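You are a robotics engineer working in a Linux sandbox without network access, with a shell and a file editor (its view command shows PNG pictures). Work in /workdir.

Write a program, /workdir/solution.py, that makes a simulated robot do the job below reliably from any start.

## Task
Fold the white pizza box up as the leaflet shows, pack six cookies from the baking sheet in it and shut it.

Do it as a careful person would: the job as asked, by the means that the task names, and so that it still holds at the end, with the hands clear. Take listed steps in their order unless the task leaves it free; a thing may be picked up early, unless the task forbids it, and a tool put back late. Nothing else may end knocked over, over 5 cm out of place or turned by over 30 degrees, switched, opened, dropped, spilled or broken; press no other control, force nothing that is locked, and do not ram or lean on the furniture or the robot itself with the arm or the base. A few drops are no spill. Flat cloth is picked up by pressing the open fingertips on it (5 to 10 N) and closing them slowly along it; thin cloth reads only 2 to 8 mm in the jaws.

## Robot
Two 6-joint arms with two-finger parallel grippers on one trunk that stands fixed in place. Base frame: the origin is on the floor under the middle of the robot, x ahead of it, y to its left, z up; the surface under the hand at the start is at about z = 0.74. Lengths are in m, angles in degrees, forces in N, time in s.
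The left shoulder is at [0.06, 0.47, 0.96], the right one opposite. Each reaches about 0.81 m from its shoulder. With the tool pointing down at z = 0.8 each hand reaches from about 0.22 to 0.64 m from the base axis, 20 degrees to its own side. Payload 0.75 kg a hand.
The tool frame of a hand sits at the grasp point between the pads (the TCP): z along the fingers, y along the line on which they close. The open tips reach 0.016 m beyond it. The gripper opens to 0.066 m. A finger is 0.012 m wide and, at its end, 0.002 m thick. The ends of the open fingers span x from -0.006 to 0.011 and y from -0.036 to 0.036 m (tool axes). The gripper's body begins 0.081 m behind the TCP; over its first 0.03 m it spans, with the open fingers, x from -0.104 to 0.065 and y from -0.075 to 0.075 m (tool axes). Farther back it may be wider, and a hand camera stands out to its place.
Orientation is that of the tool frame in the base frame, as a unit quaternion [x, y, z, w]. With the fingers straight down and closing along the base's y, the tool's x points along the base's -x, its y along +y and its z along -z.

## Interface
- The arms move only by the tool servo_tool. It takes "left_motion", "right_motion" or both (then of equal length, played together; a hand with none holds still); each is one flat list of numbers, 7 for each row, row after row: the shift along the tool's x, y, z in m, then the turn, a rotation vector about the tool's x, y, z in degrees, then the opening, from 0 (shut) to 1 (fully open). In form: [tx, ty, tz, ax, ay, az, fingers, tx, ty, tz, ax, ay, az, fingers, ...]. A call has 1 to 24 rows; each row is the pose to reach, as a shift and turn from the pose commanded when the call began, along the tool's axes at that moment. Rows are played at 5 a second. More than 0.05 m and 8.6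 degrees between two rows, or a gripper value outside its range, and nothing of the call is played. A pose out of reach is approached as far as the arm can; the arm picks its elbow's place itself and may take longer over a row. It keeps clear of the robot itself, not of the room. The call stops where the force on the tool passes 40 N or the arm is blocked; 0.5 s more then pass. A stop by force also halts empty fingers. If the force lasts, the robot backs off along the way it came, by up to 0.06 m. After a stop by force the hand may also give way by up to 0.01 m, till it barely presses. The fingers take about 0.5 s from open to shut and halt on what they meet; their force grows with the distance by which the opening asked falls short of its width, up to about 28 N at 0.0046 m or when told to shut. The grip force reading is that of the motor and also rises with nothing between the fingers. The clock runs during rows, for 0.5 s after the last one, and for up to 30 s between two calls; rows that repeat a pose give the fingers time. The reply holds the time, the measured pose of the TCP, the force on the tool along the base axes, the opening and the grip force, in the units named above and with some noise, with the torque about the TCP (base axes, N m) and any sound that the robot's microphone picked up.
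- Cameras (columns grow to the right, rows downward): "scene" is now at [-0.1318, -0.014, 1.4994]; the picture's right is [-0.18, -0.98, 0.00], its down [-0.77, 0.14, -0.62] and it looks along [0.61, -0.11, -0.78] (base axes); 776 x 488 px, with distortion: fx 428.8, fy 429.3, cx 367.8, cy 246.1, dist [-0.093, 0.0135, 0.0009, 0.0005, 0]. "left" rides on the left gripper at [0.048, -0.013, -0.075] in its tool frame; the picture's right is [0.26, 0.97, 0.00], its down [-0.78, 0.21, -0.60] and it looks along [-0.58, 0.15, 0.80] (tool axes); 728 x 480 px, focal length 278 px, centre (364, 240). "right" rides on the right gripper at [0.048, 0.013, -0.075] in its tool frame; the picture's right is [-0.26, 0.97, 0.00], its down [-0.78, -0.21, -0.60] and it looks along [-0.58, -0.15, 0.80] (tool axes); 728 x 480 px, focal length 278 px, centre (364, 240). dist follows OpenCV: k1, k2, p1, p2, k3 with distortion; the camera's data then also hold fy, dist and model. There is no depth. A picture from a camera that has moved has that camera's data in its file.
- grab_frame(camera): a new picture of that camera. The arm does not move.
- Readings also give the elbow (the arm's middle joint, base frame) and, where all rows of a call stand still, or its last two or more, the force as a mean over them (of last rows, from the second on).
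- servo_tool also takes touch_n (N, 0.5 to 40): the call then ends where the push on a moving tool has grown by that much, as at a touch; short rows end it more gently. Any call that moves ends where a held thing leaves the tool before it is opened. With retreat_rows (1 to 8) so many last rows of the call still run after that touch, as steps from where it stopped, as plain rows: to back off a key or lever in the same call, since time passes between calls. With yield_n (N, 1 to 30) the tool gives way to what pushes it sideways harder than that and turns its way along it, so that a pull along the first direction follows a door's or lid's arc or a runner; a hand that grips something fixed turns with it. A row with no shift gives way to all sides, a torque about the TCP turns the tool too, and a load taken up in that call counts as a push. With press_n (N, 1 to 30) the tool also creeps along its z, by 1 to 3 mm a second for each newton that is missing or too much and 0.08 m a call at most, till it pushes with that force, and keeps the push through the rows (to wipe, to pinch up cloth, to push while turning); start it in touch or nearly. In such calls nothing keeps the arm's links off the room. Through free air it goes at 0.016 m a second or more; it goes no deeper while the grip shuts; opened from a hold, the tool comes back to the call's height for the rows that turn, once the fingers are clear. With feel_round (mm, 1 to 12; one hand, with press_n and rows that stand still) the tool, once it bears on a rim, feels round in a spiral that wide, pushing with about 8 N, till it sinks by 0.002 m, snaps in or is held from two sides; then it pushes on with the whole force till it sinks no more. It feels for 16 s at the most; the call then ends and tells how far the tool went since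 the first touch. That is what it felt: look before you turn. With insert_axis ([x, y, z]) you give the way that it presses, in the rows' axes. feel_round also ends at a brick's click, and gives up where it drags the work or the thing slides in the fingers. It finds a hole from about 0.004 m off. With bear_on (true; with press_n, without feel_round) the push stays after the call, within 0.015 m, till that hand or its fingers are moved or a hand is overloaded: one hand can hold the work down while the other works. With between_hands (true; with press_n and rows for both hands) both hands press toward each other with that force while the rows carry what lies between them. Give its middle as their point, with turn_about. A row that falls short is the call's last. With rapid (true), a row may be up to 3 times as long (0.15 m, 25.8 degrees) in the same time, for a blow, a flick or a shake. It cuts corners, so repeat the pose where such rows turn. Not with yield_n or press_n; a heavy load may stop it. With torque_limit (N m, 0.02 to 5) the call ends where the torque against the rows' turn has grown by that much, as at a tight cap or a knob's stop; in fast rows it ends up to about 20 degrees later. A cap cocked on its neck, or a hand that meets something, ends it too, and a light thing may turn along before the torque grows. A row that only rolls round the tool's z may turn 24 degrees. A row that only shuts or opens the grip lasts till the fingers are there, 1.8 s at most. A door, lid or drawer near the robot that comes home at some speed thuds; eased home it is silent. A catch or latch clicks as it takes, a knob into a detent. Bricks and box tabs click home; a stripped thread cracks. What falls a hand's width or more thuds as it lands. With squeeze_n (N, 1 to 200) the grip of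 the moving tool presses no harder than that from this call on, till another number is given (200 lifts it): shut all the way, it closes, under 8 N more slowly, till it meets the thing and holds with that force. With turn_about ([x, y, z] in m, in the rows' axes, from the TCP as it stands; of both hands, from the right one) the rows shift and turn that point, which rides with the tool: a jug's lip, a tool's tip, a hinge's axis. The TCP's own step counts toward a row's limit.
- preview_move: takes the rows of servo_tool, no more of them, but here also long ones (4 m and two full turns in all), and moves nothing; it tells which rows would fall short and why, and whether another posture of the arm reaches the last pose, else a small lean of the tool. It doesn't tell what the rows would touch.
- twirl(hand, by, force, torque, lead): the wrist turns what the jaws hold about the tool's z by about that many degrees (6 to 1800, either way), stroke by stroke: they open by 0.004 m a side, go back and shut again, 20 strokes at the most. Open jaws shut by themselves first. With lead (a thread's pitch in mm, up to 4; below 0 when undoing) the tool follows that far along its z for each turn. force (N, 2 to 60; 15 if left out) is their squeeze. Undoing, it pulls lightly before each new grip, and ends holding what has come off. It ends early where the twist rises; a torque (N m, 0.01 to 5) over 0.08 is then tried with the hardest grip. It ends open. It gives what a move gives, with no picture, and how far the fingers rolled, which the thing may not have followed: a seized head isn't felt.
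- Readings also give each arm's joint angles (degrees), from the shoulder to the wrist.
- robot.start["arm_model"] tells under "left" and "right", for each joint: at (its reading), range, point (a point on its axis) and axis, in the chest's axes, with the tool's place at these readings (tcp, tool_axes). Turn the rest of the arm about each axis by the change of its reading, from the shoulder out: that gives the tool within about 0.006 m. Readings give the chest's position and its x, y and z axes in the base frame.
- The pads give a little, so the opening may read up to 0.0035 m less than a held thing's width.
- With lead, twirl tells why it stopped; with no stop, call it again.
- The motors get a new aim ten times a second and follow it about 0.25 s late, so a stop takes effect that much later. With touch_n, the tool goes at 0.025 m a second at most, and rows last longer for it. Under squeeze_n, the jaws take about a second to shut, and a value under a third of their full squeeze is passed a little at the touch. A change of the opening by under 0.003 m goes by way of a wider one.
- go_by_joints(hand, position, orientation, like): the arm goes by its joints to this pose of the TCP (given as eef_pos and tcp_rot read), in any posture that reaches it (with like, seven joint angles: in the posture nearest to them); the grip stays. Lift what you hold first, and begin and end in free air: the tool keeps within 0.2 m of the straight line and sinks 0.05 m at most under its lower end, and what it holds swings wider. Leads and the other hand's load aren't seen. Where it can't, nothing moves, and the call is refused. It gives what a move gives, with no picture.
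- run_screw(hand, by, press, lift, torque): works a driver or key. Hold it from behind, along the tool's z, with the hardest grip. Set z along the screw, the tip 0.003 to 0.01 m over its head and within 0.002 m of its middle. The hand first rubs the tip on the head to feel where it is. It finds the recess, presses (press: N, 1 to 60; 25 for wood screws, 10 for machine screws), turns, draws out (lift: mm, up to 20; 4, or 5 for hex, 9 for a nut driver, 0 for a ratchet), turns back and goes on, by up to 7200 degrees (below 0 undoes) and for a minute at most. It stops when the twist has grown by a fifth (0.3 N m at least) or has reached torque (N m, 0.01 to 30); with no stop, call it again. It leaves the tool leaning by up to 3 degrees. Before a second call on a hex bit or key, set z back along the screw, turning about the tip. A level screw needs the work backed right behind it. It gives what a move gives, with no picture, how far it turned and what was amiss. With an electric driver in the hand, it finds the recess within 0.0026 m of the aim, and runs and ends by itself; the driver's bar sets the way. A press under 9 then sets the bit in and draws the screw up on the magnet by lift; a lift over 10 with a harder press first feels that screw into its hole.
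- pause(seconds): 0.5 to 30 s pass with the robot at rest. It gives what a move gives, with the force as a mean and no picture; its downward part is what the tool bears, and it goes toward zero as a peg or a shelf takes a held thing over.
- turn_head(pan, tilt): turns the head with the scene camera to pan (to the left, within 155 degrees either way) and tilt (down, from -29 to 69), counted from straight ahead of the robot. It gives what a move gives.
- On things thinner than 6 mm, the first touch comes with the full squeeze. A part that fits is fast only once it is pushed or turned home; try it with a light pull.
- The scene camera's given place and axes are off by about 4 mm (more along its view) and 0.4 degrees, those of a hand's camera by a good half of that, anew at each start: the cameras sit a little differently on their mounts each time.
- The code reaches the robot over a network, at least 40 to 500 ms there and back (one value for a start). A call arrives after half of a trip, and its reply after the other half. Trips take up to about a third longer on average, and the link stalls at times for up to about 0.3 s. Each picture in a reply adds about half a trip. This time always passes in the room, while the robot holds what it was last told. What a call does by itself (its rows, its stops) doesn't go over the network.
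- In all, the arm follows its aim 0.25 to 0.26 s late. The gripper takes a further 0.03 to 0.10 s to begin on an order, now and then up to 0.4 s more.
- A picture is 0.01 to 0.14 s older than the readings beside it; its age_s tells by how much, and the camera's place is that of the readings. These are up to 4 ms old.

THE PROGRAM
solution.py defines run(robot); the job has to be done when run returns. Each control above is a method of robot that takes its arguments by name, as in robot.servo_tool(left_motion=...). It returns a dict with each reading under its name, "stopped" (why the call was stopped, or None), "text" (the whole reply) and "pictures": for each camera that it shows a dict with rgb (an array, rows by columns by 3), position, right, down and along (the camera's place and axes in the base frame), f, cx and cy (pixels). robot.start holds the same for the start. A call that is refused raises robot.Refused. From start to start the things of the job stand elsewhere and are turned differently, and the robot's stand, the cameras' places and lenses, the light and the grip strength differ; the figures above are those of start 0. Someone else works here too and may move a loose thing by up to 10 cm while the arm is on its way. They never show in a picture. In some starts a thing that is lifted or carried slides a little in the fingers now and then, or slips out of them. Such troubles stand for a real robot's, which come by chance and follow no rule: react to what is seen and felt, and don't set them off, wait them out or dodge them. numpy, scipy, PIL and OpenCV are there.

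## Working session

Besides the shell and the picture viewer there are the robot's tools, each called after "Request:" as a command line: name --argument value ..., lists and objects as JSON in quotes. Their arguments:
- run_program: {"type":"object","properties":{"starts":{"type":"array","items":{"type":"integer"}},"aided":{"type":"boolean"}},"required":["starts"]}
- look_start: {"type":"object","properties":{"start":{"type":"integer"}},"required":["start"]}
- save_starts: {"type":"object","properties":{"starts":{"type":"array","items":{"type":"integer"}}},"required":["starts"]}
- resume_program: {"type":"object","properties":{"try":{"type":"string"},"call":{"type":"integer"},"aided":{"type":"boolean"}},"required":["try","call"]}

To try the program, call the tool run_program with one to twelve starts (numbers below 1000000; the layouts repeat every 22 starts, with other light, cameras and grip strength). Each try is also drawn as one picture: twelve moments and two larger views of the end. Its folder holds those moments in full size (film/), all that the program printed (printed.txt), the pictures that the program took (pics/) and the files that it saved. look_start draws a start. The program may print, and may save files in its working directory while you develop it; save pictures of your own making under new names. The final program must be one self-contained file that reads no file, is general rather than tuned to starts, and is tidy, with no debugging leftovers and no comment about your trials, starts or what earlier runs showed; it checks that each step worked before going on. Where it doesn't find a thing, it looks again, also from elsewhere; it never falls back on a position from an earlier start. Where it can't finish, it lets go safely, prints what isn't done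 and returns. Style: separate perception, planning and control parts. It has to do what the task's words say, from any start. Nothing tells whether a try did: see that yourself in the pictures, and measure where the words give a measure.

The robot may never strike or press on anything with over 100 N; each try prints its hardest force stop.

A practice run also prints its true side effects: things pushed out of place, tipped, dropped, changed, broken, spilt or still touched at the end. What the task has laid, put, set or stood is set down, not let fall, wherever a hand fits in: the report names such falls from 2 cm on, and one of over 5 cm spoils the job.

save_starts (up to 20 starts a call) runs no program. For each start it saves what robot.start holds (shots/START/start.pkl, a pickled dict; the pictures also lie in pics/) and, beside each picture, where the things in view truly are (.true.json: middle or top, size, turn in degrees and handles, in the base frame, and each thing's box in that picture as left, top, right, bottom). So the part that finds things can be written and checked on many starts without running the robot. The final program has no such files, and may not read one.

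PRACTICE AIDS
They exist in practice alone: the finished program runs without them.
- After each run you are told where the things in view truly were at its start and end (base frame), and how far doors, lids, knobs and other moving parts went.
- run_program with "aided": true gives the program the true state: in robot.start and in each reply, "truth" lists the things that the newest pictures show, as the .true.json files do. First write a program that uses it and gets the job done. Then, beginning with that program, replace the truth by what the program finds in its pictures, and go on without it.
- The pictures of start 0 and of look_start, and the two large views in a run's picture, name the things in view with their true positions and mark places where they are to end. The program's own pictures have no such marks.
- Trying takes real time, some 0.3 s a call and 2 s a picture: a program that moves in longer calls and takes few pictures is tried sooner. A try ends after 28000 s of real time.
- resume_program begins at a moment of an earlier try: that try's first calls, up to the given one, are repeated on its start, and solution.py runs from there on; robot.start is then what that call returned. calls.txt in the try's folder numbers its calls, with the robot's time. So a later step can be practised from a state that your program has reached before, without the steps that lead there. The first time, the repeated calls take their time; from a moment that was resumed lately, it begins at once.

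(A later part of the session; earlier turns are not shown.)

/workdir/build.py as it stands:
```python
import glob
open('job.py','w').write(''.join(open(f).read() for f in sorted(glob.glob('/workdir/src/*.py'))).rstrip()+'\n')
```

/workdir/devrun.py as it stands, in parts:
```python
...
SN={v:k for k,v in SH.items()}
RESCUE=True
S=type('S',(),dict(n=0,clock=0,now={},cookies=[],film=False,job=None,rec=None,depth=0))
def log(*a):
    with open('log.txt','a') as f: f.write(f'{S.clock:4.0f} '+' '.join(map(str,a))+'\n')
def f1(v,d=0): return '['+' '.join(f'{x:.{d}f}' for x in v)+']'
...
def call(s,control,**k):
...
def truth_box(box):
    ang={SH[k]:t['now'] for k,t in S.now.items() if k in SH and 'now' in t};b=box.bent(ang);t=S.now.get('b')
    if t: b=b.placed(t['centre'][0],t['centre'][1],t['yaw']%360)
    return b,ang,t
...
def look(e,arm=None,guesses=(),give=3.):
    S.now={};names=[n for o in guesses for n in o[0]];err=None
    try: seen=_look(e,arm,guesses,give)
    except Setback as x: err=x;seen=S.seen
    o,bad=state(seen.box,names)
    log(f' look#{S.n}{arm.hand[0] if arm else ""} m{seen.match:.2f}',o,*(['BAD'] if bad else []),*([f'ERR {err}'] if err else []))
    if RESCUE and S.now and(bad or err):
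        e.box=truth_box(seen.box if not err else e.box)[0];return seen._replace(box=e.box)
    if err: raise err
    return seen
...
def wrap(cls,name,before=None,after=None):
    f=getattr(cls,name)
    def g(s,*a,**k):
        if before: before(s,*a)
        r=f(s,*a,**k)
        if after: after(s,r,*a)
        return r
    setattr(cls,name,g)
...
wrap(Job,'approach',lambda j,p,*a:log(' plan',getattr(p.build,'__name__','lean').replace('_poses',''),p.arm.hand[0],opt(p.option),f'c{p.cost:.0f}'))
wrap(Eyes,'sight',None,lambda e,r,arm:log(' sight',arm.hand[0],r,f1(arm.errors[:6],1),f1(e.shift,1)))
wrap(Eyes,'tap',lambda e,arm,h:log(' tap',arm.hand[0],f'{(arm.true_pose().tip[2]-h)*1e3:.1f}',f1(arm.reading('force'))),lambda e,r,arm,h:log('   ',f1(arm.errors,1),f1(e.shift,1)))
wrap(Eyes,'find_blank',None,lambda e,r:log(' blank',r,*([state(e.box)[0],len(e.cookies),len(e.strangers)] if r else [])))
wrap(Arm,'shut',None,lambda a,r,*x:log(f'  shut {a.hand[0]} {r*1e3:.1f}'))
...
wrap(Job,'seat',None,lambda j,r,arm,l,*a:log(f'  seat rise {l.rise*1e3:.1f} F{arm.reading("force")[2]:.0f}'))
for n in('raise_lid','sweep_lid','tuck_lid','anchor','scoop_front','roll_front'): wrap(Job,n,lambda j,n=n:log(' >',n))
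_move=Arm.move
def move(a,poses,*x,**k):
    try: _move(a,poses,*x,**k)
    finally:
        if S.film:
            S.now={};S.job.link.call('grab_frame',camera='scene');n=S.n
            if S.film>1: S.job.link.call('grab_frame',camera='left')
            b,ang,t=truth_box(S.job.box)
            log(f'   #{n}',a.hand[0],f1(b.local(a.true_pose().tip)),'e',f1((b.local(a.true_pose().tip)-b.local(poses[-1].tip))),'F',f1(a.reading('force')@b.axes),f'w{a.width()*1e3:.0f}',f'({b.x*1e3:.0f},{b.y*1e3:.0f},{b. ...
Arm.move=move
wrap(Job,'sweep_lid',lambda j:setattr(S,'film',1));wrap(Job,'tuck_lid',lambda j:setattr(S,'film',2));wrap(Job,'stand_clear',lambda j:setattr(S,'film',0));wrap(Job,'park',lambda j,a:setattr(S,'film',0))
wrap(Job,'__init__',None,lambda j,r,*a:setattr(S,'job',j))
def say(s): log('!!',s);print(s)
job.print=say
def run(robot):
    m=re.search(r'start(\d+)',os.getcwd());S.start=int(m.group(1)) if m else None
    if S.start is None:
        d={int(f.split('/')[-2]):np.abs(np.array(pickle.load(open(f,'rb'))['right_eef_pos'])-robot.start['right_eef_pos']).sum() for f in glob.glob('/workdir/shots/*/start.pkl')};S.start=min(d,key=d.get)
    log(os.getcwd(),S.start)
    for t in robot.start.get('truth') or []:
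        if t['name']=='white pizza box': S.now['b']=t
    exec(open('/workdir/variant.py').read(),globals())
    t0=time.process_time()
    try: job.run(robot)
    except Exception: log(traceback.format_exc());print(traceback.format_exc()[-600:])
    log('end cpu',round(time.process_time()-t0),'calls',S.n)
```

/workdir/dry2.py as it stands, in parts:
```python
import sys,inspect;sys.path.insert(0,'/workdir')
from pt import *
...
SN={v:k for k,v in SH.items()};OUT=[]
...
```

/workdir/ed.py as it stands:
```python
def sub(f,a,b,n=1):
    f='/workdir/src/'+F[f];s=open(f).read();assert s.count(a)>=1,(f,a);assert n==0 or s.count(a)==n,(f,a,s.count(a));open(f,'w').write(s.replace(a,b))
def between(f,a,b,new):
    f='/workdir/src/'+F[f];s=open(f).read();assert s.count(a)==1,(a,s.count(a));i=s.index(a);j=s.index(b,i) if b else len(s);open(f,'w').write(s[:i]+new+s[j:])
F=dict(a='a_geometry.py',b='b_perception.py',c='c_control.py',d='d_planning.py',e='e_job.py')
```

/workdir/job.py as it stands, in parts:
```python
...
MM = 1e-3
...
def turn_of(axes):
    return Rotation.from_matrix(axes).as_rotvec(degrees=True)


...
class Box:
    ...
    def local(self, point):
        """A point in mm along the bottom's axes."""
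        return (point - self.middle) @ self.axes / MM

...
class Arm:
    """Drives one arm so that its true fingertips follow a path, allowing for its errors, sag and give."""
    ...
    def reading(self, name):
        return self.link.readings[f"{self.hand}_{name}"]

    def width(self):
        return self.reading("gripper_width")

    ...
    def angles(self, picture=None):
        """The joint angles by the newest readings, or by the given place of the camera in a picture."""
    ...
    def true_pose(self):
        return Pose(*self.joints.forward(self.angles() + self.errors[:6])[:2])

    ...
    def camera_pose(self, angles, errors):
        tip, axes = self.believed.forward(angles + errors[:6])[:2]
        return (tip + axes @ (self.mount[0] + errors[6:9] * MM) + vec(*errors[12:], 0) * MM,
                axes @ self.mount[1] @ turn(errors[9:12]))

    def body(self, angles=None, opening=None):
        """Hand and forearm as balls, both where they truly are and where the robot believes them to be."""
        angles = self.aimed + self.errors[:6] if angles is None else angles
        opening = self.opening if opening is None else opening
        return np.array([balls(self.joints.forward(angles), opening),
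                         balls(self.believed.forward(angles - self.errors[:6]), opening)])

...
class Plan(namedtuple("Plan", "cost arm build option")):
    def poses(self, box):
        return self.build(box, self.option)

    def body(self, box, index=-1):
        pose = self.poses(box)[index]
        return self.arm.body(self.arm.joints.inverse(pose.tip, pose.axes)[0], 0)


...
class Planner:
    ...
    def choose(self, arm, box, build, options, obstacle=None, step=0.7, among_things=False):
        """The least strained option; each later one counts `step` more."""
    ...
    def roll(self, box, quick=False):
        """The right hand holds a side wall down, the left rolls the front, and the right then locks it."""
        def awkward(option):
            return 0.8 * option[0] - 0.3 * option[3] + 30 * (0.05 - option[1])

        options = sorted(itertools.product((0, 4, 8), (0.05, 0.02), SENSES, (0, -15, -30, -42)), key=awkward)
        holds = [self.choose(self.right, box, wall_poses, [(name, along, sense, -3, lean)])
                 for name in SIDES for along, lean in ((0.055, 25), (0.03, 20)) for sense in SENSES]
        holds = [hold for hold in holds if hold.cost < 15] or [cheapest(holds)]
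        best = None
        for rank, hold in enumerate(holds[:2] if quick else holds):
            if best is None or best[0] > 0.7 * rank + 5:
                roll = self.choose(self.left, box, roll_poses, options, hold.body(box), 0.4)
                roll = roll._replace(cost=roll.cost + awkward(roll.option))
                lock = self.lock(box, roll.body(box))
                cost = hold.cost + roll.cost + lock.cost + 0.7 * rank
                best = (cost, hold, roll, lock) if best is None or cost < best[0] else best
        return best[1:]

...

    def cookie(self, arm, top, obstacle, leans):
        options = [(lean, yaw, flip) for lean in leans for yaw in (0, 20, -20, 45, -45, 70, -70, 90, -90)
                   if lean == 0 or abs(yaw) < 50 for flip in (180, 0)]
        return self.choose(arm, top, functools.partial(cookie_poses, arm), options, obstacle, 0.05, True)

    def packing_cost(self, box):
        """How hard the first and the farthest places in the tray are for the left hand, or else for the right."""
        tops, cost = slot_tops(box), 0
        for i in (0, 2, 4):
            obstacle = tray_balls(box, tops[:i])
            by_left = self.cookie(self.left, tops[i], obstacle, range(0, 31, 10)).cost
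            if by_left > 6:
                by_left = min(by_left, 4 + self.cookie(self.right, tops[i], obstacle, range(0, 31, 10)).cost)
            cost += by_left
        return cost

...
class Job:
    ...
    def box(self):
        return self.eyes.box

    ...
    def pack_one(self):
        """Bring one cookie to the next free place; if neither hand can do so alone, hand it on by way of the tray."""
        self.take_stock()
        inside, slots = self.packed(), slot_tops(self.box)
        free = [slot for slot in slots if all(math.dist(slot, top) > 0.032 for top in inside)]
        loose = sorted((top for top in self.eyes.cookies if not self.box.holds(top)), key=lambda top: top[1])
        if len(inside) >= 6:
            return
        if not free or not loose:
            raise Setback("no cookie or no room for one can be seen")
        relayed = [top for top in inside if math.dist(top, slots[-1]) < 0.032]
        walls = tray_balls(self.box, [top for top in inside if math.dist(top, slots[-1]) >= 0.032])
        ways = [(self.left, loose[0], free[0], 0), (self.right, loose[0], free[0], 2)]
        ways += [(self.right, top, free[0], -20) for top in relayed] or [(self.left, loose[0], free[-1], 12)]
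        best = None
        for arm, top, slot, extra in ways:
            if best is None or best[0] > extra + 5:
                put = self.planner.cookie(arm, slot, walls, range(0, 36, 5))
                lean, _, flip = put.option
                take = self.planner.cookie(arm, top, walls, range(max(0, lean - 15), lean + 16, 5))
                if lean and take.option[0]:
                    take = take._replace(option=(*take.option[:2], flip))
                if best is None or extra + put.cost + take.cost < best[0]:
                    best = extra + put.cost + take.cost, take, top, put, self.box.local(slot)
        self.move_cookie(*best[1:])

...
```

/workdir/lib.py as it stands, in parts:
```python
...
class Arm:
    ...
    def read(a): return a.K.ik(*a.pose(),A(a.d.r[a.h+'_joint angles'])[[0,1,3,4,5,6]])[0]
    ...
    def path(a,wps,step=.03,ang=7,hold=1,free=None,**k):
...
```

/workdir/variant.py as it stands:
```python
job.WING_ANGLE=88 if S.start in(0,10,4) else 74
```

```bash
cd /workdir; python3 - <<'E'
import sys;sys.path.insert(0,'/workdir')
from ed import *
sub('d','''roll_poses, options, hold.body(box), 0.4)''','''roll_poses, options[:12] if quick else options, hold.body(box), 0.4)''')
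between('d','''    def cookie(self, arm''','''    def packing_cost(''','''    def cookie(self, arm, top, obstacle, leans, flips=(180, 0)):
        options = [(lean, yaw, flip) for lean in leans for yaw in (0, 20, -20, 45, -45, 70, -70, 90, -90)
                   if lean == 0 or abs(yaw) < 50 for flip in (flips if lean else (180, 0))]
        return self.choose(arm, top, functools.partial(cookie_poses, arm), options, obstacle, 0.05, True)

''')
sub('e','''range(max(0, lean - 15), lean + 16, 5))
                if lean and take.option[0]:
                    take = take._replace(option=(*take.option[:2], flip))
''','''range(max(0, lean - 15), lean + 16, 5),
                                           [flip] if lean else [180, 0])
''')
s=open('/workdir/devrun.py').read()
s=s.replace("RESCUE=True","RESCUE=False")
i=s.index("wrap(Eyes,'sight'");j=s.index("wrap(Eyes,'find_blank'")
s=s[:i]+'''def inn(c,angles,view):
    p,ax=c.arm.camera_pose(angles,c.arm.errors);tip=-c.arm.mount[0]@c.arm.mount[1]
    S.inn=f1((view.position-p+(view.axes-ax)@tip)*1e3)+f1(turn_of(view.axes@ax.T),1)
    if S.job.box.angles['left side']<1 and not c.taps: log(' sight',c.arm.hand[0],S.inn,f1(c.arm.errors[[0,1,2,3,4,5,12,13]],1))
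wrap(Calibration,'sight',inn)
wrap(Calibration,'tap',lambda c,h:log(' tap',c.arm.hand[0],f'{(c.arm.true_pose().tip[2]-h)*1e3:.1f}',f1(c.arm.reading('force'))),lambda c,r,h:log('   ',f1(c.arm.errors,1)))
'''+s[j:]
s=s.replace("S.now={};names=","S.now={};S.inn='';names=").replace("*([f'ERR {err}'] if err else []))","*([f'ERR {err}'] if err else []),'|',S.inn)")
i=s.index("_move=Arm.move");j=s.index("wrap(Job,'__init__'")
s=s[:i]+'''_move=Arm.move
def move(a,poses,*x,**k):
    try: _move(a,poses,*x,**k)
    finally:
        if S.lever:
            l=S.lever;t=a.true_pose();u=t.axes[:,1]*l.sense;B,A=((t.tip+s*u*(a.width()/2+MM)-l.origin)@l.axes*1e3 for s in(-1,1));v=u@l.axes
            S.now={};ex=''
            if poses[-1].press and poses[-1].opening<.06:
                S.job.link.call('grab_frame',camera=a.hand);b,ang,_=truth_box(S.job.box);ex=f'#{S.n} a{ang.get(S.name,-9):.1f} d{((b.middle-S.job.box.middle)@l.axes)[0]*1e3:.0f}'
            log(f'    L w{a.width()*1e3:.1f} t{np.degrees(np.arcsin(v[2])):.1f} B{f1(B[::2],1)} A{f1(A[::2],1)} F{f1(a.reading("force")@l.axes)} g{a.reading("grip_force"):.0f}',ex)
        elif S.film:
            S.now={};S.job.link.call('grab_frame',camera='scene');n=S.n
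            if S.film>1: S.job.link.call('grab_frame',camera='left')
            b,ang,t=truth_box(S.job.box)
            log(f'   #{n}',a.hand[0],f1(b.local(a.true_pose().tip)),'e',f1((b.local(a.true_pose().tip)-b.local(poses[-1].tip))),'F',f1(a.reading('force')@b.axes),f'w{a.width()*1e3:.0f}',f'({b.x*1e3:.0f},{b.y*1e3:.0f},{b.yaw:.0f})',' '.join(f'{SN[n]}={ang[n]:.0f}' for n in S.watch if n in ang))
Arm.move=move
S.lever=None
_stroke=Job.stroke
def stroke(j,arm,l,name):
    S.lever=l if l.angle<3 else None;S.name=name
    try: _stroke(j,arm,l,name)
    finally: S.lever=None
Job.stroke=stroke
def film(n,*w): S.film=n;S.watch=w
LID='back','lid','flap','left wing','right wing'
wrap(Job,'sweep_lid',lambda j:film(1,*LID));wrap(Job,'tuck_lid',lambda j,f:film(2,*LID));wrap(Job,'stand_clear',lambda j:film(0));wrap(Job,'park',lambda j,a:film(0))
wrap(Job,'pinch',None,lambda j,r,*a:film(2,'front','rim','inner','left side','right side') if sys._getframe(3).f_code.co_name=='roll_front' else 0)
wrap(Job,'roll_front',None,lambda j,r:film(0))
'''+s[j:]
s=s.replace("wrap(Job,n,lambda j,n=n:log(' >',n))","wrap(Job,n,lambda j,*a,n=n:log(' >',n))")
s=s.replace("sys._getframe(3).f_code.co_name=='roll_front'","any(f.name=='roll_front' for f in traceback.extract_stack())")
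open('/workdir/devrun.py','w').write(s)
open('/workdir/variant.py','w').write('')
E
python3 build.py; cp devrun.py solution.py; (python3 dry2.py 7 8 13 > /tmp/d1.txt 2>&1 &) ; python3 dry2.py 0 9 4; sleep 20; cat /tmp/d1.txt; python3 -c "import devrun"
```

```text
0 32s/940s (443,-223,199) rs ls (400,-223,180) lbe rbe lfe (385,-238,180) rfe fw (355,-163,180) roll(0,0.05,1,0)c2/1/1 llw (340,-88,180) lf rlw (430,-88,180) pack cr5/0 cl0/10 cr0/0 cl0/10 cr0/0 cl10/25 cl10/25 cl0/10 shut 0 tuck(12,0,25,-1)c1 bs(10,0,-90)c1
9 88s/920s (368,-261,191) ls rs (430,-261,180) lbe rbe lfe (415,-276,180) rfe fw (400,-276,190) (355,-186,180) roll(8,0.05,1,0)c2/8/1 llw (385,-186,160) lf rlw (385,-231,190) (385,-216,180) pack cr0/0 cr0/0 cr15/0!37/0 cr5/0 cr15/0 cl20/35!0/33 shut 0 tuck(20,24,25,-1)c1 bs(10,0,90)c2
4 18s/989s (381,-119,179) rs (415,-119,179) ls (370,-119,170) lbe rbe (385,-119,180) lfe (325,-164,180) rfe (370,-119,180) fw roll(0,0.05,1,0)c2/1/1 llw (370,-89,180) lf rlw (430,-89,180) pack cl0/10 cr0/0 cl0/10 cr0/0 cl0/10 cr0/0 cl10/25 cl10/25 cl0/10 shut 0 tuck(12,0,25,-1)c1 bs(10,0,-90)c1
7 36s/1013s (468,-193,178) rs ls (400,-223,180) lbe rbe lfe (385,-238,180) rfe fw (385,-148,180) roll(0,0.05,1,0)c2/1/1 llw (385,-148,170) lf rlw (460,-103,180) pack cl5/20 cr0/0 cl5/20 cr0/0 cl5/20 cr0/0 cl20/35 cl5/20 cr0/5 cl5/20 shut 0 tuck(12,0,50,-1)c1 bs(10,0,-90)c1
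8 87s/904s (379,-275,168) ls rs (430,-275,180) lbe rbe lfe rfe fw (385,-290,180) (340,-185,180) roll(4,0.05,1,0)c2/5/1 llw (370,-185,160) lf rlw (385,-230,190) (385,-215,180) pack cr0/0 cr0/0 cr15/0 cr5/0 cr15/0 cl20/35!0/32 shut 0 tuck(20,12,50,1)c2 bs(10,0,90)c2
```

Request:
run_program --starts '[14,12,21,4,0,10,9]' --aided true

```text
start 14: the program ran to its end; ended at 406 s after 297 calls; force stops 0; side effects: none; picture: runs/059_start14/film.png
truly, at the start (base frame, m): white pizza box middle [0.366, -0.183, 0.741], turned 149.0 degrees; cookie middle [0.462, 0.171, 0.753], turned -24.0 degrees; white pizza box inside top [0.365, -0.185, 0.743], turned 149.0 degrees; cookie middle [0.304, 0.261, 0.753], turned 86.0 degrees; cookie middle [0.467, 0.251, 0.753], turned -74.0 degrees; cookie middle [0.38, 0.176, 0.753], turned -124.0 degrees; cookie middle [0.298, 0.182, 0.753], turned 136.0 degrees; cookie middle [0.386, 0.256, 0.753], turned -174.0 degrees; white pizza box right side middle [0.263, -0.12, 0.741], turned to 0.0 degrees (shut 90.0, open 0.0); white pizza box right front ear middle [0.33, -0.011, 0.741], turned to 0.0 degrees (shut 90.0, open 0.0); white pizza box front wall middle [0.431, -0.076, 0.741], turned to -0.0 degrees (shut 90.0, open 0.0); white pizza box wall top middle [0.446, -0.052, 0.741], turned to -0.0 degrees (shut 90.0, open 0.0); white pizza box inner wall middle [0.46, -0.029, 0.741], turned to 0.0 degrees (shut 90.0, open 0.0); stand pillar middle [0.516, 0.352, 0.789], turned -90.0 degrees; white pizza box back wall middle [0.3, -0.29, 0.741], turned to -0.0 degrees (shut 90.0, open 0.0); stand pillar middle [0.568, 0.352, 0.789], turned -90.0 degrees
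truly, at the end (base frame, m): white pizza box middle [0.418, -0.199, 0.741], turned 148.0 degrees; cookie middle [0.462, 0.171, 0.753], turned -24.0 degrees; white pizza box inside top [0.417, -0.201, 0.743], turned 148.0 degrees; cookie middle [0.304, 0.261, 0.753], turned 86.0 degrees; cookie middle [0.467, 0.251, 0.753], turned -74.0 degrees; cookie middle [0.38, 0.176, 0.753], turned -124.0 degrees; cookie middle [0.298, 0.182, 0.753], turned 136.0 degrees; cookie middle [0.386, 0.256, 0.753], turned -174.0 degrees; white pizza box lid middle [0.288, -0.409, 0.742], turned to -0.0 degrees (shut 90.0, open 0.0); white pizza box left lid wing middle [0.381, -0.47, 0.742], turned to 0.1 degrees (shut 90.0, open 0.0); white pizza box lid flap middle [0.227, -0.507, 0.741], turned to 0.0 degrees (shut 90.0, open 0.0); white pizza box right lid wing middle [0.192, -0.353, 0.742], turned to -0.0 degrees (shut 90.0, open 0.0); white pizza box back wall middle [0.352, -0.306, 0.742], turned to 0.0 degrees (shut 90.0, open 0.0); white pizza box left back ear middle [0.455, -0.369, 0.742], turned to 0.2 degrees (shut 90.0, open 0.0); stand pillar middle [0.516, 0.352, 0.789], turned -90.0 degrees; pink ice cream ball middle [0.526, 0.44, 0.771], turned -20.0 degrees
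truly, parts that move: white pizza box right side turns from 90 (shut) to 0 (open) degrees: 0 at the start, 0 to 0.2 on the way, 0.2 at the end; white pizza box right front ear turns from 90 (shut) to 0 (open) degrees: 0 at the start, 0 to 0 on the way, 0 at the end; white pizza box front wall turns from 90 (shut) to 0 (open) degrees: -0 at the start, -0 to 0.2 on the way, 0.1 at the end; white pizza box wall top turns from 90 (shut) to 0 (open) degrees: -0 at the start, -0 to 0.3 on the way, 0.2 at the end; white pizza box inner wall turns from 90 (shut) to 0 (open) degrees: 0 at the start, 0 to 0 on the way, 0 at the end; white pizza box back wall turns from 90 (shut) to 0 (open) degrees: -0 at the start, -0 to 0.3 on the way, 0 at the end; white pizza box left side turns from 90 (shut) to 0 (open) degrees: 0 at the start, 0 to 1.4 on the way, 0.1 at the end; white pizza box left front ear turns from 90 (shut) to 0 (open) degrees: -0 at the start, -0 to 0.3 on the way, 0.2 at the end
Not done: folding the left side up.

start 12: the program ran to its end; ended at 1460 s after 858 calls; force stops 6, the hardest at 49 N; side effects: none; picture: runs/059_start12/film.png
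truly, at the start (base frame, m): white pizza box middle [0.399, -0.096, 0.741], turned -178.0 degrees; cookie middle [0.349, 0.362, 0.753], turned 68.0 degrees; white pizza box inside top [0.399, -0.097, 0.743], turned -178.0 degrees; cookie middle [0.375, 0.284, 0.753], turned 168.0 degrees; cookie middle [0.425, 0.387, 0.753], turned 18.0 degrees; cookie middle [0.401, 0.207, 0.753], turned -92.0 degrees; cookie middle [0.451, 0.31, 0.753], turned 118.0 degrees; cookie middle [0.477, 0.232, 0.753], turned -142.0 degrees; white pizza box right front ear middle [0.274, 0.028, 0.741], turned to -0.0 degrees (shut 90.0, open 0.0); white pizza box front wall middle [0.395, 0.03, 0.741], turned to -0.0 degrees (shut 90.0, open 0.0); white pizza box wall top middle [0.394, 0.057, 0.741], turned to -0.0 degrees (shut 90.0, open 0.0); white pizza box right side middle [0.278, -0.099, 0.741], turned to 0.0 degrees (shut 90.0, open 0.0); white pizza box inner wall middle [0.393, 0.084, 0.741], turned to 0.0 degrees (shut 90.0, open 0.0); white pizza box left front ear middle [0.515, 0.035, 0.741], turned to -0.0 degrees (shut 90.0, open 0.0); white pizza box right back ear middle [0.282, -0.225, 0.741], turned to 0.0 degrees (shut 90.0, open 0.0); white pizza box left side middle [0.519, -0.092, 0.741], turned to 0.0 degrees (shut 90.0, open 0.0)
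truly, at the end (base frame, m): white pizza box middle [0.365, -0.17, 0.741], turned 175.0 degrees; cookie middle [0.349, 0.362, 0.753], turned 68.0 degrees; white pizza box inside top [0.364, -0.172, 0.743], turned 175.0 degrees; cookie middle [0.375, 0.284, 0.753], turned 168.0 degrees; cookie middle [0.425, 0.387, 0.753], turned 18.0 degrees; cookie middle [0.401, 0.207, 0.753], turned -92.0 degrees; cookie middle [0.451, 0.31, 0.753], turned 118.0 degrees; cookie middle [0.477, 0.232, 0.753], turned -142.0 degrees; white pizza box lid middle [0.342, -0.415, 0.741], turned to 0.0 degrees (shut 90.0, open 0.0); white pizza box lid flap middle [0.332, -0.531, 0.742], turned to 0.1 degrees (shut 90.0, open 0.0); white pizza box right lid wing middle [0.232, -0.408, 0.742], turned to 0.2 degrees (shut 90.0, open 0.0); white pizza box right back ear middle [0.282, -0.263, 0.77], turned to 86.4 degrees (shut 90.0, open 0.0); white pizza box left lid wing middle [0.453, -0.428, 0.742], turned to 0.5 degrees (shut 90.0, open 0.0); white pizza box back wall middle [0.353, -0.295, 0.741], turned to -0.0 degrees (shut 90.0, open 0.0); purple t-shirt middle [0.389, -0.657, 0.771]; white pizza box left back ear middle [0.429, -0.276, 0.77], turned to 87.2 degrees (shut 90.0, open 0.0)
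truly, parts that move: white pizza box right front ear turns from 90 (shut) to 0 (open) degrees: -0 at the start, -0.9 to 161.6 on the way, 96 at the end; white pizza box front wall turns from 90 (shut) to 0 (open) degrees: -0 at the start, -0.1 to 90.8 on the way, 51.3 at the end; white pizza box wall top turns from 90 (shut) to 0 (open) degrees: -0 at the start, -0 to 93.3 on the way, 25.9 at the end; white pizza box right side turns from 90 (shut) to 0 (open) degrees: 0 at the start, 0 to 134.6 on the way, 80.2 at the end; white pizza box inner wall turns from 90 (shut) to 0 (open) degrees: 0 at the start, 0 to 110.2 on the way, 49.4 at the end; white pizza box left front ear turns from 90 (shut) to 0 (open) degrees: -0 at the start, -0.6 to 157.5 on the way, 92.4 at the end; white pizza box right back ear turns from 90 (shut) to 0 (open) degrees: 0 at the start, -1 to 162.5 on the way, 86.4 at the end; white pizza box left side turns from 90 (shut) to 0 (open) degrees: 0 at the start, 0 to 134.3 on the way, 80.2 at the end
folding the front wall and locking it: the inner wall did not roll in
folding the front wall and locking it: stopped in row 6 (left hand): the force on the tool passed its limit at 42 N (the readings are from after the stop); the commanded pose is now the measured one
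folding the front wall and locking it: stopped in row 3 (left hand): the force on the tool passed its limit at 49 N (the readings are from after the stop); the commanded pose is now the measured one
folding the front wall and locking it: stopped in row 2 (left hand): the force on the tool passed its limit at 45 N (the readings are from after the stop); the commanded pose is now the measured one
folding the front wall and locking it: the inner wall did not roll in
folding the front wall and locking it: the inner wall did not roll in
folding the front wall and locking it: stopped in row 5 (left hand): the force on the tool passed its limit at 40 N (the readings are from after the stop); the commanded pose is now the measured one
folding the front wall and locking it: stopped in row 2 (left hand): the force on the tool passed its limit at 40 N (the readings are from after the stop); the commanded pose is now the measured one
Not done: folding the front wall and locking it.

start 21: the program ran to its end; ended at 904 s after 623 calls; force stops 7, the hardest at 46 N; side effects: none; picture: runs/059_start21/film.png
truly, at the start (base frame, m): white pizza box middle [0.382, -0.201, 0.741], turned 147.0 degrees; cookie middle [0.334, 0.082, 0.753], turned -91.0 degrees; white pizza box inside top [0.381, -0.203, 0.743], turned 147.0 degrees; cookie middle [0.383, 0.185, 0.753], turned 119.0 degrees; cookie middle [0.356, 0.263, 0.753], turned 19.0 degrees; cookie middle [0.28, 0.236, 0.753], turned 69.0 degrees; cookie middle [0.307, 0.159, 0.753], turned 169.0 degrees; cookie middle [0.41, 0.108, 0.753], turned -141.0 degrees; baking sheet middle [0.345, 0.172, 0.742], turned -161.0 degrees; stand pillar middle [0.516, 0.302, 0.789], turned -90.0 degrees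; stand pillar middle [0.568, 0.302, 0.789], turned -90.0 degrees; white pizza box right side middle [0.28, -0.136, 0.741], turned to 0.0 degrees (shut 90.0, open 0.0); white pizza box right front ear middle [0.349, -0.029, 0.741], turned to -0.0 degrees (shut 90.0, open 0.0); white pizza box front wall middle [0.45, -0.095, 0.741], turned to -0.0 degrees (shut 90.0, open 0.0); white pizza box wall top middle [0.464, -0.072, 0.741], turned to -0.0 degrees (shut 90.0, open 0.0); pink ice cream ball middle [0.526, 0.39, 0.771], turned -20.0 degrees
truly, at the end (base frame, m): white pizza box middle [0.335, -0.142, 0.742], turned 177.0 degrees; cookie middle [0.334, 0.082, 0.753], turned -91.0 degrees; white pizza box inside top [0.335, -0.143, 0.743], turned 177.0 degrees; cookie middle [0.383, 0.185, 0.753], turned 119.0 degrees; cookie middle [0.356, 0.263, 0.753], turned 19.0 degrees; cookie middle [0.28, 0.236, 0.753], turned 69.0 degrees; cookie middle [0.307, 0.159, 0.753], turned 169.0 degrees; cookie middle [0.41, 0.108, 0.753], turned -141.0 degrees; white pizza box lid flap middle [0.315, -0.503, 0.742], turned to 0.1 degrees (shut 90.0, open 0.0); white pizza box lid middle [0.322, -0.388, 0.741], turned to 0.0 degrees (shut 90.0, open 0.0); white pizza box right lid wing middle [0.211, -0.385, 0.742], turned to 0.3 degrees (shut 90.0, open 0.0); white pizza box left lid wing middle [0.432, -0.397, 0.742], turned to 0.9 degrees (shut 90.0, open 0.0); white pizza box right back ear middle [0.255, -0.237, 0.77], turned to 88.2 degrees (shut 90.0, open 0.0); white pizza box back wall middle [0.328, -0.267, 0.741], turned to -0.0 degrees (shut 90.0, open 0.0); white pizza box left back ear middle [0.404, -0.245, 0.77], turned to 86.9 degrees (shut 90.0, open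 0.0); pink ice cream ball middle [0.526, 0.39, 0.771], turned -20.0 degrees
truly, parts that move: white pizza box right side turns from 90 (shut) to 0 (open) degrees: 0 at the start, 0 to 132.9 on the way, 79 at the end; white pizza box right front ear turns from 90 (shut) to 0 (open) degrees: -0 at the start, -0 to 161.2 on the way, 95.5 at the end; white pizza box front wall turns from 90 (shut) to 0 (open) degrees: -0 at the start, -0.2 to 91.2 on the way, 44.1 at the end; white pizza box wall top turns from 90 (shut) to 0 (open) degrees: -0 at the start, -0.4 to 74.4 on the way, 37.2 at the end; white pizza box inner wall turns from 90 (shut) to 0 (open) degrees: 0 at the start, 0 to 122.2 on the way, 69.8 at the end; white pizza box right back ear turns from 90 (shut) to 0 (open) degrees: 0 at the start, -0.5 to 162.5 on the way, 88.2 at the end; white pizza box left lid wing turns from 90 (shut) to 0 (open) degrees: 0 at the start, 0 to 1 on the way, 0.9 at the end; white pizza box lid turns from 90 (shut) to 0 (open) degrees: -0 at the start, -0.1 to 0.2 on the way, 0 at the end
folding the front wall and locking it: stopped in row 4 (left hand): the force on the tool passed its limit at 42 N (the readings are from after the stop); the commanded pose is now the measured one
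folding the front wall and locking it: stopped in row 5 (left hand): the force on the tool passed its limit at 40 N (the readings are from after the stop); the commanded pose is now the measured one
folding the front wall and locking it: stopped in row 3 (left hand): the force on the tool passed its limit at 46 N (the readings are from after the stop); the commanded pose is now the measured one
folding the front wall and locking it: stopped in row 2 (left hand): the force on the tool passed its limit at 46 N (the readings are from after the stop); the commanded pose is now the measured one
folding the front wall and locking it: stopped in row 3 (left hand): the force on the tool passed its limit at 46 N (the readings are from after the stop); the commanded pose is now the measured one
folding the front wall and locking it: stopped in row 4 (left hand): the force on the tool passed its limit at 40 N (the readings are from after the stop); the commanded pose is now the measured one
folding the front wall and locking it: stopped in row 6 (left hand): the force on the tool passed its limit at 44 N (the readings are from after the stop); the commanded pose is now the measured one
Not done: folding the front wall and locking it.

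start 4: the program ran to its end; ended at 1289 s after 817 calls; force stops 0; side effects: none; picture: runs/059_start4/film.png
truly, at the start (base frame, m): white pizza box middle [0.381, -0.119, 0.741], turned 179.0 degrees; cookie middle [0.47, 0.293, 0.753], turned -70.0 degrees; white pizza box inside top [0.381, -0.121, 0.743], turned 179.0 degrees; cookie middle [0.306, 0.292, 0.753], turned 90.0 degrees; cookie middle [0.307, 0.212, 0.753], turned 140.0 degrees; cookie middle [0.388, 0.293, 0.753], turned -170.0 degrees; cookie middle [0.471, 0.213, 0.753], turned -20.0 degrees; cookie middle [0.389, 0.213, 0.753], turned -120.0 degrees; stand pillar middle [0.466, 0.402, 0.789], turned -90.0 degrees; stand pillar middle [0.518, 0.402, 0.789], turned -90.0 degrees; baking sheet middle [0.389, 0.253, 0.742], turned -90.0 degrees; wafer roll middle [0.566, 0.402, 0.783], turned -90.0 degrees; pink ice cream ball middle [0.476, 0.49, 0.771], turned -20.0 degrees; wafer roll middle [0.602, 0.402, 0.783], turned -90.0 degrees; purple ice cream ball middle [0.546, 0.49, 0.771], turned 120.0 degrees; white pizza box right front ear middle [0.263, 0.011, 0.741], turned to -0.0 degrees (shut 90.0, open 0.0)
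truly, at the end (base frame, m): white pizza box inside top [0.427, -0.024, 0.743], turned -178.0 degrees; stand pillar middle [0.466, 0.402, 0.789], turned -90.0 degrees; pink ice cream ball middle [0.476, 0.49, 0.771], turned -20.0 degrees; purple t-shirt middle [0.289, -0.657, 0.771]; stand pillar middle [0.518, 0.402, 0.789], turned -90.0 degrees; purple ice cream ball middle [0.546, 0.49, 0.771], turned 120.0 degrees; baking sheet middle [0.389, 0.253, 0.742], turned -90.0 degrees; wafer roll middle [0.566, 0.402, 0.783], turned -90.0 degrees; wafer roll middle [0.602, 0.402, 0.783], turned -90.0 degrees; blue ice cream ball middle [0.616, 0.49, 0.771], turned -90.0 degrees; topping board middle [0.601, 0.45, 0.755], turned -90.0 degrees; checked dishcloth middle [0.552, -0.646, 0.741]; wafer roll middle [0.638, 0.402, 0.783], turned -90.0 degrees; white pizza box back wall middle [0.43, -0.124, 0.766], turned to 89.9 degrees (shut 90.0, open 0.0); wafer roll middle [0.674, 0.402, 0.783], turned -90.0 degrees
truly, parts that move: white pizza box right front ear turns from 90 (shut) to 0 (open) degrees: -0 at the start, -0.4 to 160.9 on the way, 89.6 at the end; white pizza box right side turns from 90 (shut) to 0 (open) degrees: 0 at the start, 0 to 134.3 on the way, 89.3 at the end; white pizza box front wall turns from 90 (shut) to 0 (open) degrees: -0 at the start, -0.1 to 90.8 on the way, 89.4 at the end; white pizza box lid flap turns from 90 (shut) to 0 (open) degrees: 0 at the start, 0 to 127.8 on the way, 88.6 at the end; white pizza box right lid wing turns from 90 (shut) to 0 (open) degrees: 0 at the start, 0 to 160.8 on the way, 89 at the end; white pizza box lid turns from 90 (shut) to 0 (open) degrees: 0 at the start, -1.4 to 91.6 on the way, 91.6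 at the end; white pizza box left lid wing turns from 90 (shut) to 0 (open) degrees: 0 at the start, 0 to 161.9 on the way, 94.1 at the end; white pizza box back wall turns from 90 (shut) to 0 (open) degrees: -0 at the start, -1.1 to 90.5 on the way, 89.9 at the end
Done: the box is folded, packed with six cookies and shut.

start 0: the program ran to its end; ended at 1342 s after 855 calls; force stops 0; side effects: none; picture: runs/059_start0/film.png
truly, at the start (base frame, m): white pizza box middle [0.443, -0.223, 0.741], turned -161.0 degrees; cookie middle [0.407, 0.16, 0.753], turned -161.0 degrees; white pizza box inside top [0.443, -0.225, 0.743], turned -161.0 degrees; cookie middle [0.338, 0.068, 0.753], turned 149.0 degrees; cookie middle [0.489, 0.172, 0.753], turned -61.0 degrees; cookie middle [0.501, 0.093, 0.753], turned -11.0 degrees; cookie middle [0.419, 0.081, 0.753], turned -111.0 degrees; cookie middle [0.326, 0.148, 0.753], turned 99.0 degrees; white pizza box right front ear middle [0.288, -0.142, 0.741], turned to -0.0 degrees (shut 90.0, open 0.0); white pizza box front wall middle [0.402, -0.104, 0.741], turned to -0.0 degrees (shut 90.0, open 0.0); white pizza box wall top middle [0.393, -0.078, 0.741], turned to -0.0 degrees (shut 90.0, open 0.0); white pizza box inner wall middle [0.385, -0.053, 0.741], turned to 0.0 degrees (shut 90.0, open 0.0); white pizza box right side middle [0.329, -0.262, 0.741], turned to 0.0 degrees (shut 90.0, open 0.0); baking sheet middle [0.413, 0.12, 0.742], turned -81.0 degrees; white pizza box left front ear middle [0.516, -0.064, 0.741], turned to -0.0 degrees (shut 90.0, open 0.0); white pizza box left side middle [0.557, -0.184, 0.741], turned to 0.0 degrees (shut 90.0, open 0.0)
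truly, at the end (base frame, m): white pizza box middle [0.447, -0.104, 0.741], turned -176.0 degrees; white pizza box inside top [0.447, -0.106, 0.743], turned -176.0 degrees; pink ice cream ball middle [0.576, 0.39, 0.771], turned -20.0 degrees; white pizza box back wall middle [0.454, -0.206, 0.766], turned to 90.0 degrees (shut 90.0, open 0.0); stand pillar middle [0.566, 0.302, 0.789], turned -90.0 degrees; purple t-shirt middle [0.389, -0.757, 0.771]; white pizza box right lid wing middle [0.356, -0.113, 0.768], turned to 91.3 degrees (shut 90.0, open 0.0); stand pillar middle [0.618, 0.302, 0.789], turned -90.0 degrees; white pizza box right side middle [0.35, -0.111, 0.766], turned to 89.3 degrees (shut 90.0, open 0.0); purple ice cream ball middle [0.646, 0.39, 0.771], turned 120.0 degrees; white pizza box lid middle [0.447, -0.109, 0.787], turned to 91.6 degrees (shut 90.0, open 0.0)
truly, parts that move: white pizza box right front ear turns from 90 (shut) to 0 (open) degrees: -0 at the start, -1.3 to 158.3 on the way, 89.6 at the end; white pizza box front wall turns from 90 (shut) to 0 (open) degrees: -0 at the start, -0.3 to 90.7 on the way, 89.4 at the end; white pizza box wall top turns from 90 (shut) to 0 (open) degrees: -0 at the start, -0.1 to 90.8 on the way, 90.1 at the end; white pizza box inner wall turns from 90 (shut) to 0 (open) degrees: 0 at the start, 0 to 110.2 on the way, 89.1 at the end; white pizza box right side turns from 90 (shut) to 0 (open) degrees: 0 at the start, 0 to 134.8 on the way, 89.3 at the end; white pizza box left front ear turns from 90 (shut) to 0 (open) degrees: -0 at the start, -0.8 to 159.3 on the way, 89.6 at the end; white pizza box left side turns from 90 (shut) to 0 (open) degrees: 0 at the start, 0 to 134.9 on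 the way, 89.8 at the end; white pizza box right back ear turns from 90 (shut) to 0 (open) degrees: 0 at the start, -1.3 to 162.2 on the way, 89.6 at the end
packing six cookies: the cookie is not between the fingers
Done: the box is folded, packed with six cookies and shut.

start 10: the program ran to its end; ended at 1065 s after 843 calls; force stops 2, the hardest at 46 N; side effects: none; picture: runs/059_start10/film.png
truly, at the start (base frame, m): white pizza box middle [0.413, -0.247, 0.741], turned 149.0 degrees; cookie middle [0.528, 0.15, 0.753], turned -70.0 degrees; white pizza box inside top [0.412, -0.248, 0.743], turned 149.0 degrees; cookie middle [0.446, 0.07, 0.753], turned -120.0 degrees; cookie middle [0.364, 0.15, 0.753], turned 90.0 degrees; cookie middle [0.364, 0.07, 0.753], turned 140.0 degrees; cookie middle [0.446, 0.15, 0.753], turned -170.0 degrees; cookie middle [0.528, 0.07, 0.753], turned -20.0 degrees; baking sheet middle [0.446, 0.11, 0.742], turned -90.0 degrees; white pizza box right side middle [0.31, -0.185, 0.741], turned to 0.0 degrees (shut 90.0, open 0.0); white pizza box right front ear middle [0.375, -0.076, 0.741], turned to 0.0 degrees (shut 90.0, open 0.0); white pizza box front wall middle [0.478, -0.139, 0.741], turned to -0.0 degrees (shut 90.0, open 0.0); white pizza box wall top middle [0.492, -0.115, 0.741], turned to -0.0 degrees (shut 90.0, open 0.0); white pizza box right back ear middle [0.246, -0.293, 0.741], turned to 0.0 degrees (shut 90.0, open 0.0); white pizza box inner wall middle [0.505, -0.092, 0.741], turned to 0.0 degrees (shut 90.0, open 0.0); stand pillar middle [0.566, 0.302, 0.789], turned -90.0 degrees
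truly, at the end (base frame, m): white pizza box middle [0.374, -0.159, 0.741], turned 178.0 degrees; cookie middle [0.528, 0.15, 0.753], turned -70.0 degrees; white pizza box inside top [0.374, -0.161, 0.743], turned 178.0 degrees; cookie middle [0.446, 0.07, 0.753], turned -120.0 degrees; cookie middle [0.364, 0.15, 0.753], turned 90.0 degrees; cookie middle [0.364, 0.07, 0.753], turned 140.0 degrees; cookie middle [0.446, 0.15, 0.753], turned -170.0 degrees; cookie middle [0.528, 0.07, 0.753], turned -20.0 degrees; white pizza box right lid wing middle [0.253, -0.404, 0.742], turned to 0.0 degrees (shut 90.0, open 0.0); white pizza box lid flap middle [0.359, -0.521, 0.742], turned to 0.8 degrees (shut 90.0, open 0.0); white pizza box lid middle [0.364, -0.405, 0.742], turned to -0.0 degrees (shut 90.0, open 0.0); white pizza box right back ear middle [0.296, -0.253, 0.77], turned to 92.7 degrees (shut 90.0, open 0.0); white pizza box left lid wing middle [0.475, -0.413, 0.742], turned to 0.7 degrees (shut 90.0, open 0.0); white pizza box back wall middle [0.369, -0.285, 0.742], turned to 0.0 degrees (shut 90.0, open 0.0); white pizza box left back ear middle [0.444, -0.262, 0.77], turned to 86.7 degrees (shut 90.0, open 0.0); pink ice cream ball middle [0.576, 0.39, 0.771], turned -20.0 degrees
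truly, parts that move: white pizza box right side turns from 90 (shut) to 0 (open) degrees: 0 at the start, 0 to 133.7 on the way, 79.9 at the end; white pizza box right front ear turns from 90 (shut) to 0 (open) degrees: 0 at the start, -0.9 to 159.5 on the way, 86.6 at the end; white pizza box front wall turns from 90 (shut) to 0 (open) degrees: -0 at the start, -0 to 90.9 on the way, 52.3 at the end; white pizza box wall top turns from 90 (shut) to 0 (open) degrees: -0 at the start, -0.4 to 90.6 on the way, 30.8 at the end; white pizza box right back ear turns from 90 (shut) to 0 (open) degrees: 0 at the start, -0.3 to 162.2 on the way, 92.7 at the end; white pizza box inner wall turns from 90 (shut) to 0 (open) degrees: 0 at the start, 0 to 126.9 on the way, 70.9 at the end; white pizza box back wall turns from 90 (shut) to 0 (open) degrees: -0 at the start, -2.7 to 1.4 on the way, 0 at the end; white pizza box lid turns from 90 (shut) to 0 (open) degrees: -0 at the start, -0.2 to 0.2 on the way, -0 at the end
folding the front wall and locking it: the inner wall did not roll in
folding the front wall and locking it: stopped in row 3 (left hand): the force on the tool passed its limit at 40 N (the readings are from after the stop); the commanded pose is now the measured one
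folding the front wall and locking it: stopped in row 2 (left hand): the force on the tool passed its limit at 46 N (the readings are from after the stop); the commanded pose is now the measured one
folding the front wall and locking it: the inner wall did not roll in
Not done: folding the front wall and locking it.

start 9: the program ran to its end; ended at 1466 s after 766 calls; force stops 0; side effects: none; picture: runs/059_start9/film.png
truly, at the start (base frame, m): white pizza box middle [0.368, -0.261, 0.741], turned -169.0 degrees; cookie middle [0.306, 0.07, 0.753], turned 174.0 degrees; white pizza box inside top [0.369, -0.262, 0.743], turned -169.0 degrees; cookie middle [0.465, 0.108, 0.753], turned -26.0 degrees; cookie middle [0.484, 0.03, 0.753], turned -76.0 degrees; cookie middle [0.404, 0.011, 0.753], turned 24.0 degrees; cookie middle [0.325, -0.008, 0.753], turned 124.0 degrees; cookie middle [0.386, 0.089, 0.753], turned 74.0 degrees; baking sheet middle [0.395, 0.05, 0.742], turned 104.0 degrees; white pizza box back wall middle [0.392, -0.384, 0.741], turned to -0.0 degrees (shut 90.0, open 0.0); white pizza box left side middle [0.487, -0.238, 0.741], turned to 0.0 degrees (shut 90.0, open 0.0); white pizza box left back ear middle [0.51, -0.36, 0.741], turned to 0.0 degrees (shut 90.0, open 0.0); white pizza box inner wall middle [0.334, -0.084, 0.741], turned to 0.0 degrees (shut 90.0, open 0.0); stand pillar middle [0.466, 0.252, 0.789], turned -90.0 degrees; box leaflet middle [0.656, -0.245, 0.873], turned -91.0 degrees; white pizza box right side middle [0.25, -0.284, 0.741], turned to 0.0 degrees (shut 90.0, open 0.0)
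truly, at the end (base frame, m): white pizza box middle [0.381, -0.216, 0.742], turned -180.0 degrees; cookie middle [0.308, 0.084, 0.753], turned 171.0 degrees; white pizza box inside top [0.381, -0.218, 0.743], turned -180.0 degrees; cookie middle [0.47, 0.116, 0.753], turned -29.0 degrees; cookie middle [0.484, 0.038, 0.753], turned -79.0 degrees; cookie middle [0.404, 0.022, 0.753], turned 21.0 degrees; cookie middle [0.324, 0.008, 0.753], turned 122.0 degrees; cookie middle [0.389, 0.1, 0.753], turned 71.0 degrees; white pizza box right lid wing middle [0.291, -0.466, 0.76], turned to 93.9 degrees (shut 90.0, open 0.0); white pizza box right back ear middle [0.307, -0.316, 0.77], turned to 86.4 degrees (shut 90.0, open 0.0); white pizza box lid middle [0.382, -0.463, 0.741], turned to 0.0 degrees (shut 90.0, open 0.0); white pizza box lid flap middle [0.382, -0.562, 0.761], turned to 79.9 degrees (shut 90.0, open 0.0); white pizza box back wall middle [0.382, -0.342, 0.741], turned to -0.0 degrees (shut 90.0, open 0.0); white pizza box left lid wing middle [0.472, -0.466, 0.76], turned to 95.8 degrees (shut 90.0, open 0.0); white pizza box left back ear middle [0.456, -0.317, 0.77], turned to 84.7 degrees (shut 90.0, open 0.0); pink ice cream ball middle [0.476, 0.34, 0.771], turned -20.0 degrees
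truly, parts that move: white pizza box back wall turns from 90 (shut) to 0 (open) degrees: -0 at the start, -2.9 to 3.2 on the way, -0 at the end; white pizza box left side turns from 90 (shut) to 0 (open) degrees: 0 at the start, 0 to 134.6 on the way, 79.5 at the end; white pizza box left back ear turns from 90 (shut) to 0 (open) degrees: 0 at the start, -0.8 to 161.2 on the way, 84.7 at the end; white pizza box inner wall turns from 90 (shut) to 0 (open) degrees: 0 at the start, 0 to 110 on the way, 64 at the end; white pizza box right side turns from 90 (shut) to 0 (open) degrees: 0 at the start, 0 to 134.1 on the way, 80.2 at the end; white pizza box right back ear turns from 90 (shut) to 0 (open) degrees: 0 at the start, -0.4 to 161.5 on the way, 86.4 at the end; white pizza box front wall turns from 90 (shut) to 0 (open) degrees: -0 at the start, -0.2 to 90.8 on the way, 49.9 at the end; white pizza box right lid wing turns from 90 (shut) to 0 (open) degrees: 0 at the start, 0 to 160.8 on the way, 93.9 at the end
folding the right wing up: the box does not look as expected
folding the right wing up: the box does not look as expected
packing six cookies: the box does not look as expected
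packing six cookies: the box does not look as expected
packing six cookies: the box does not look as expected
packing six cookies: the box does not look as expected
packing six cookies: the box does not look as expected
packing six cookies: the box does not look as expected
packing six cookies: the box does not look as expected
packing six cookies: the box does not look as expected
packing six cookies: the box does not look as expected
packing six cookies: the box does not look as expected
packing six cookies: the box does not look as expected
packing six cookies: the box does not look as expected
packing six cookies: the box does not look as expected
packing six cookies: the box does not look as expected
packing six cookies: the box does not look as expected
packing six cookies: the box does not look as expected
packing six cookies: the box does not look as expected
packing six cookies: the box does not look as expected
packing six cookies: the box does not look as expected
packing six cookies: the box does not look as expected
Not done: packing six cookies.
```

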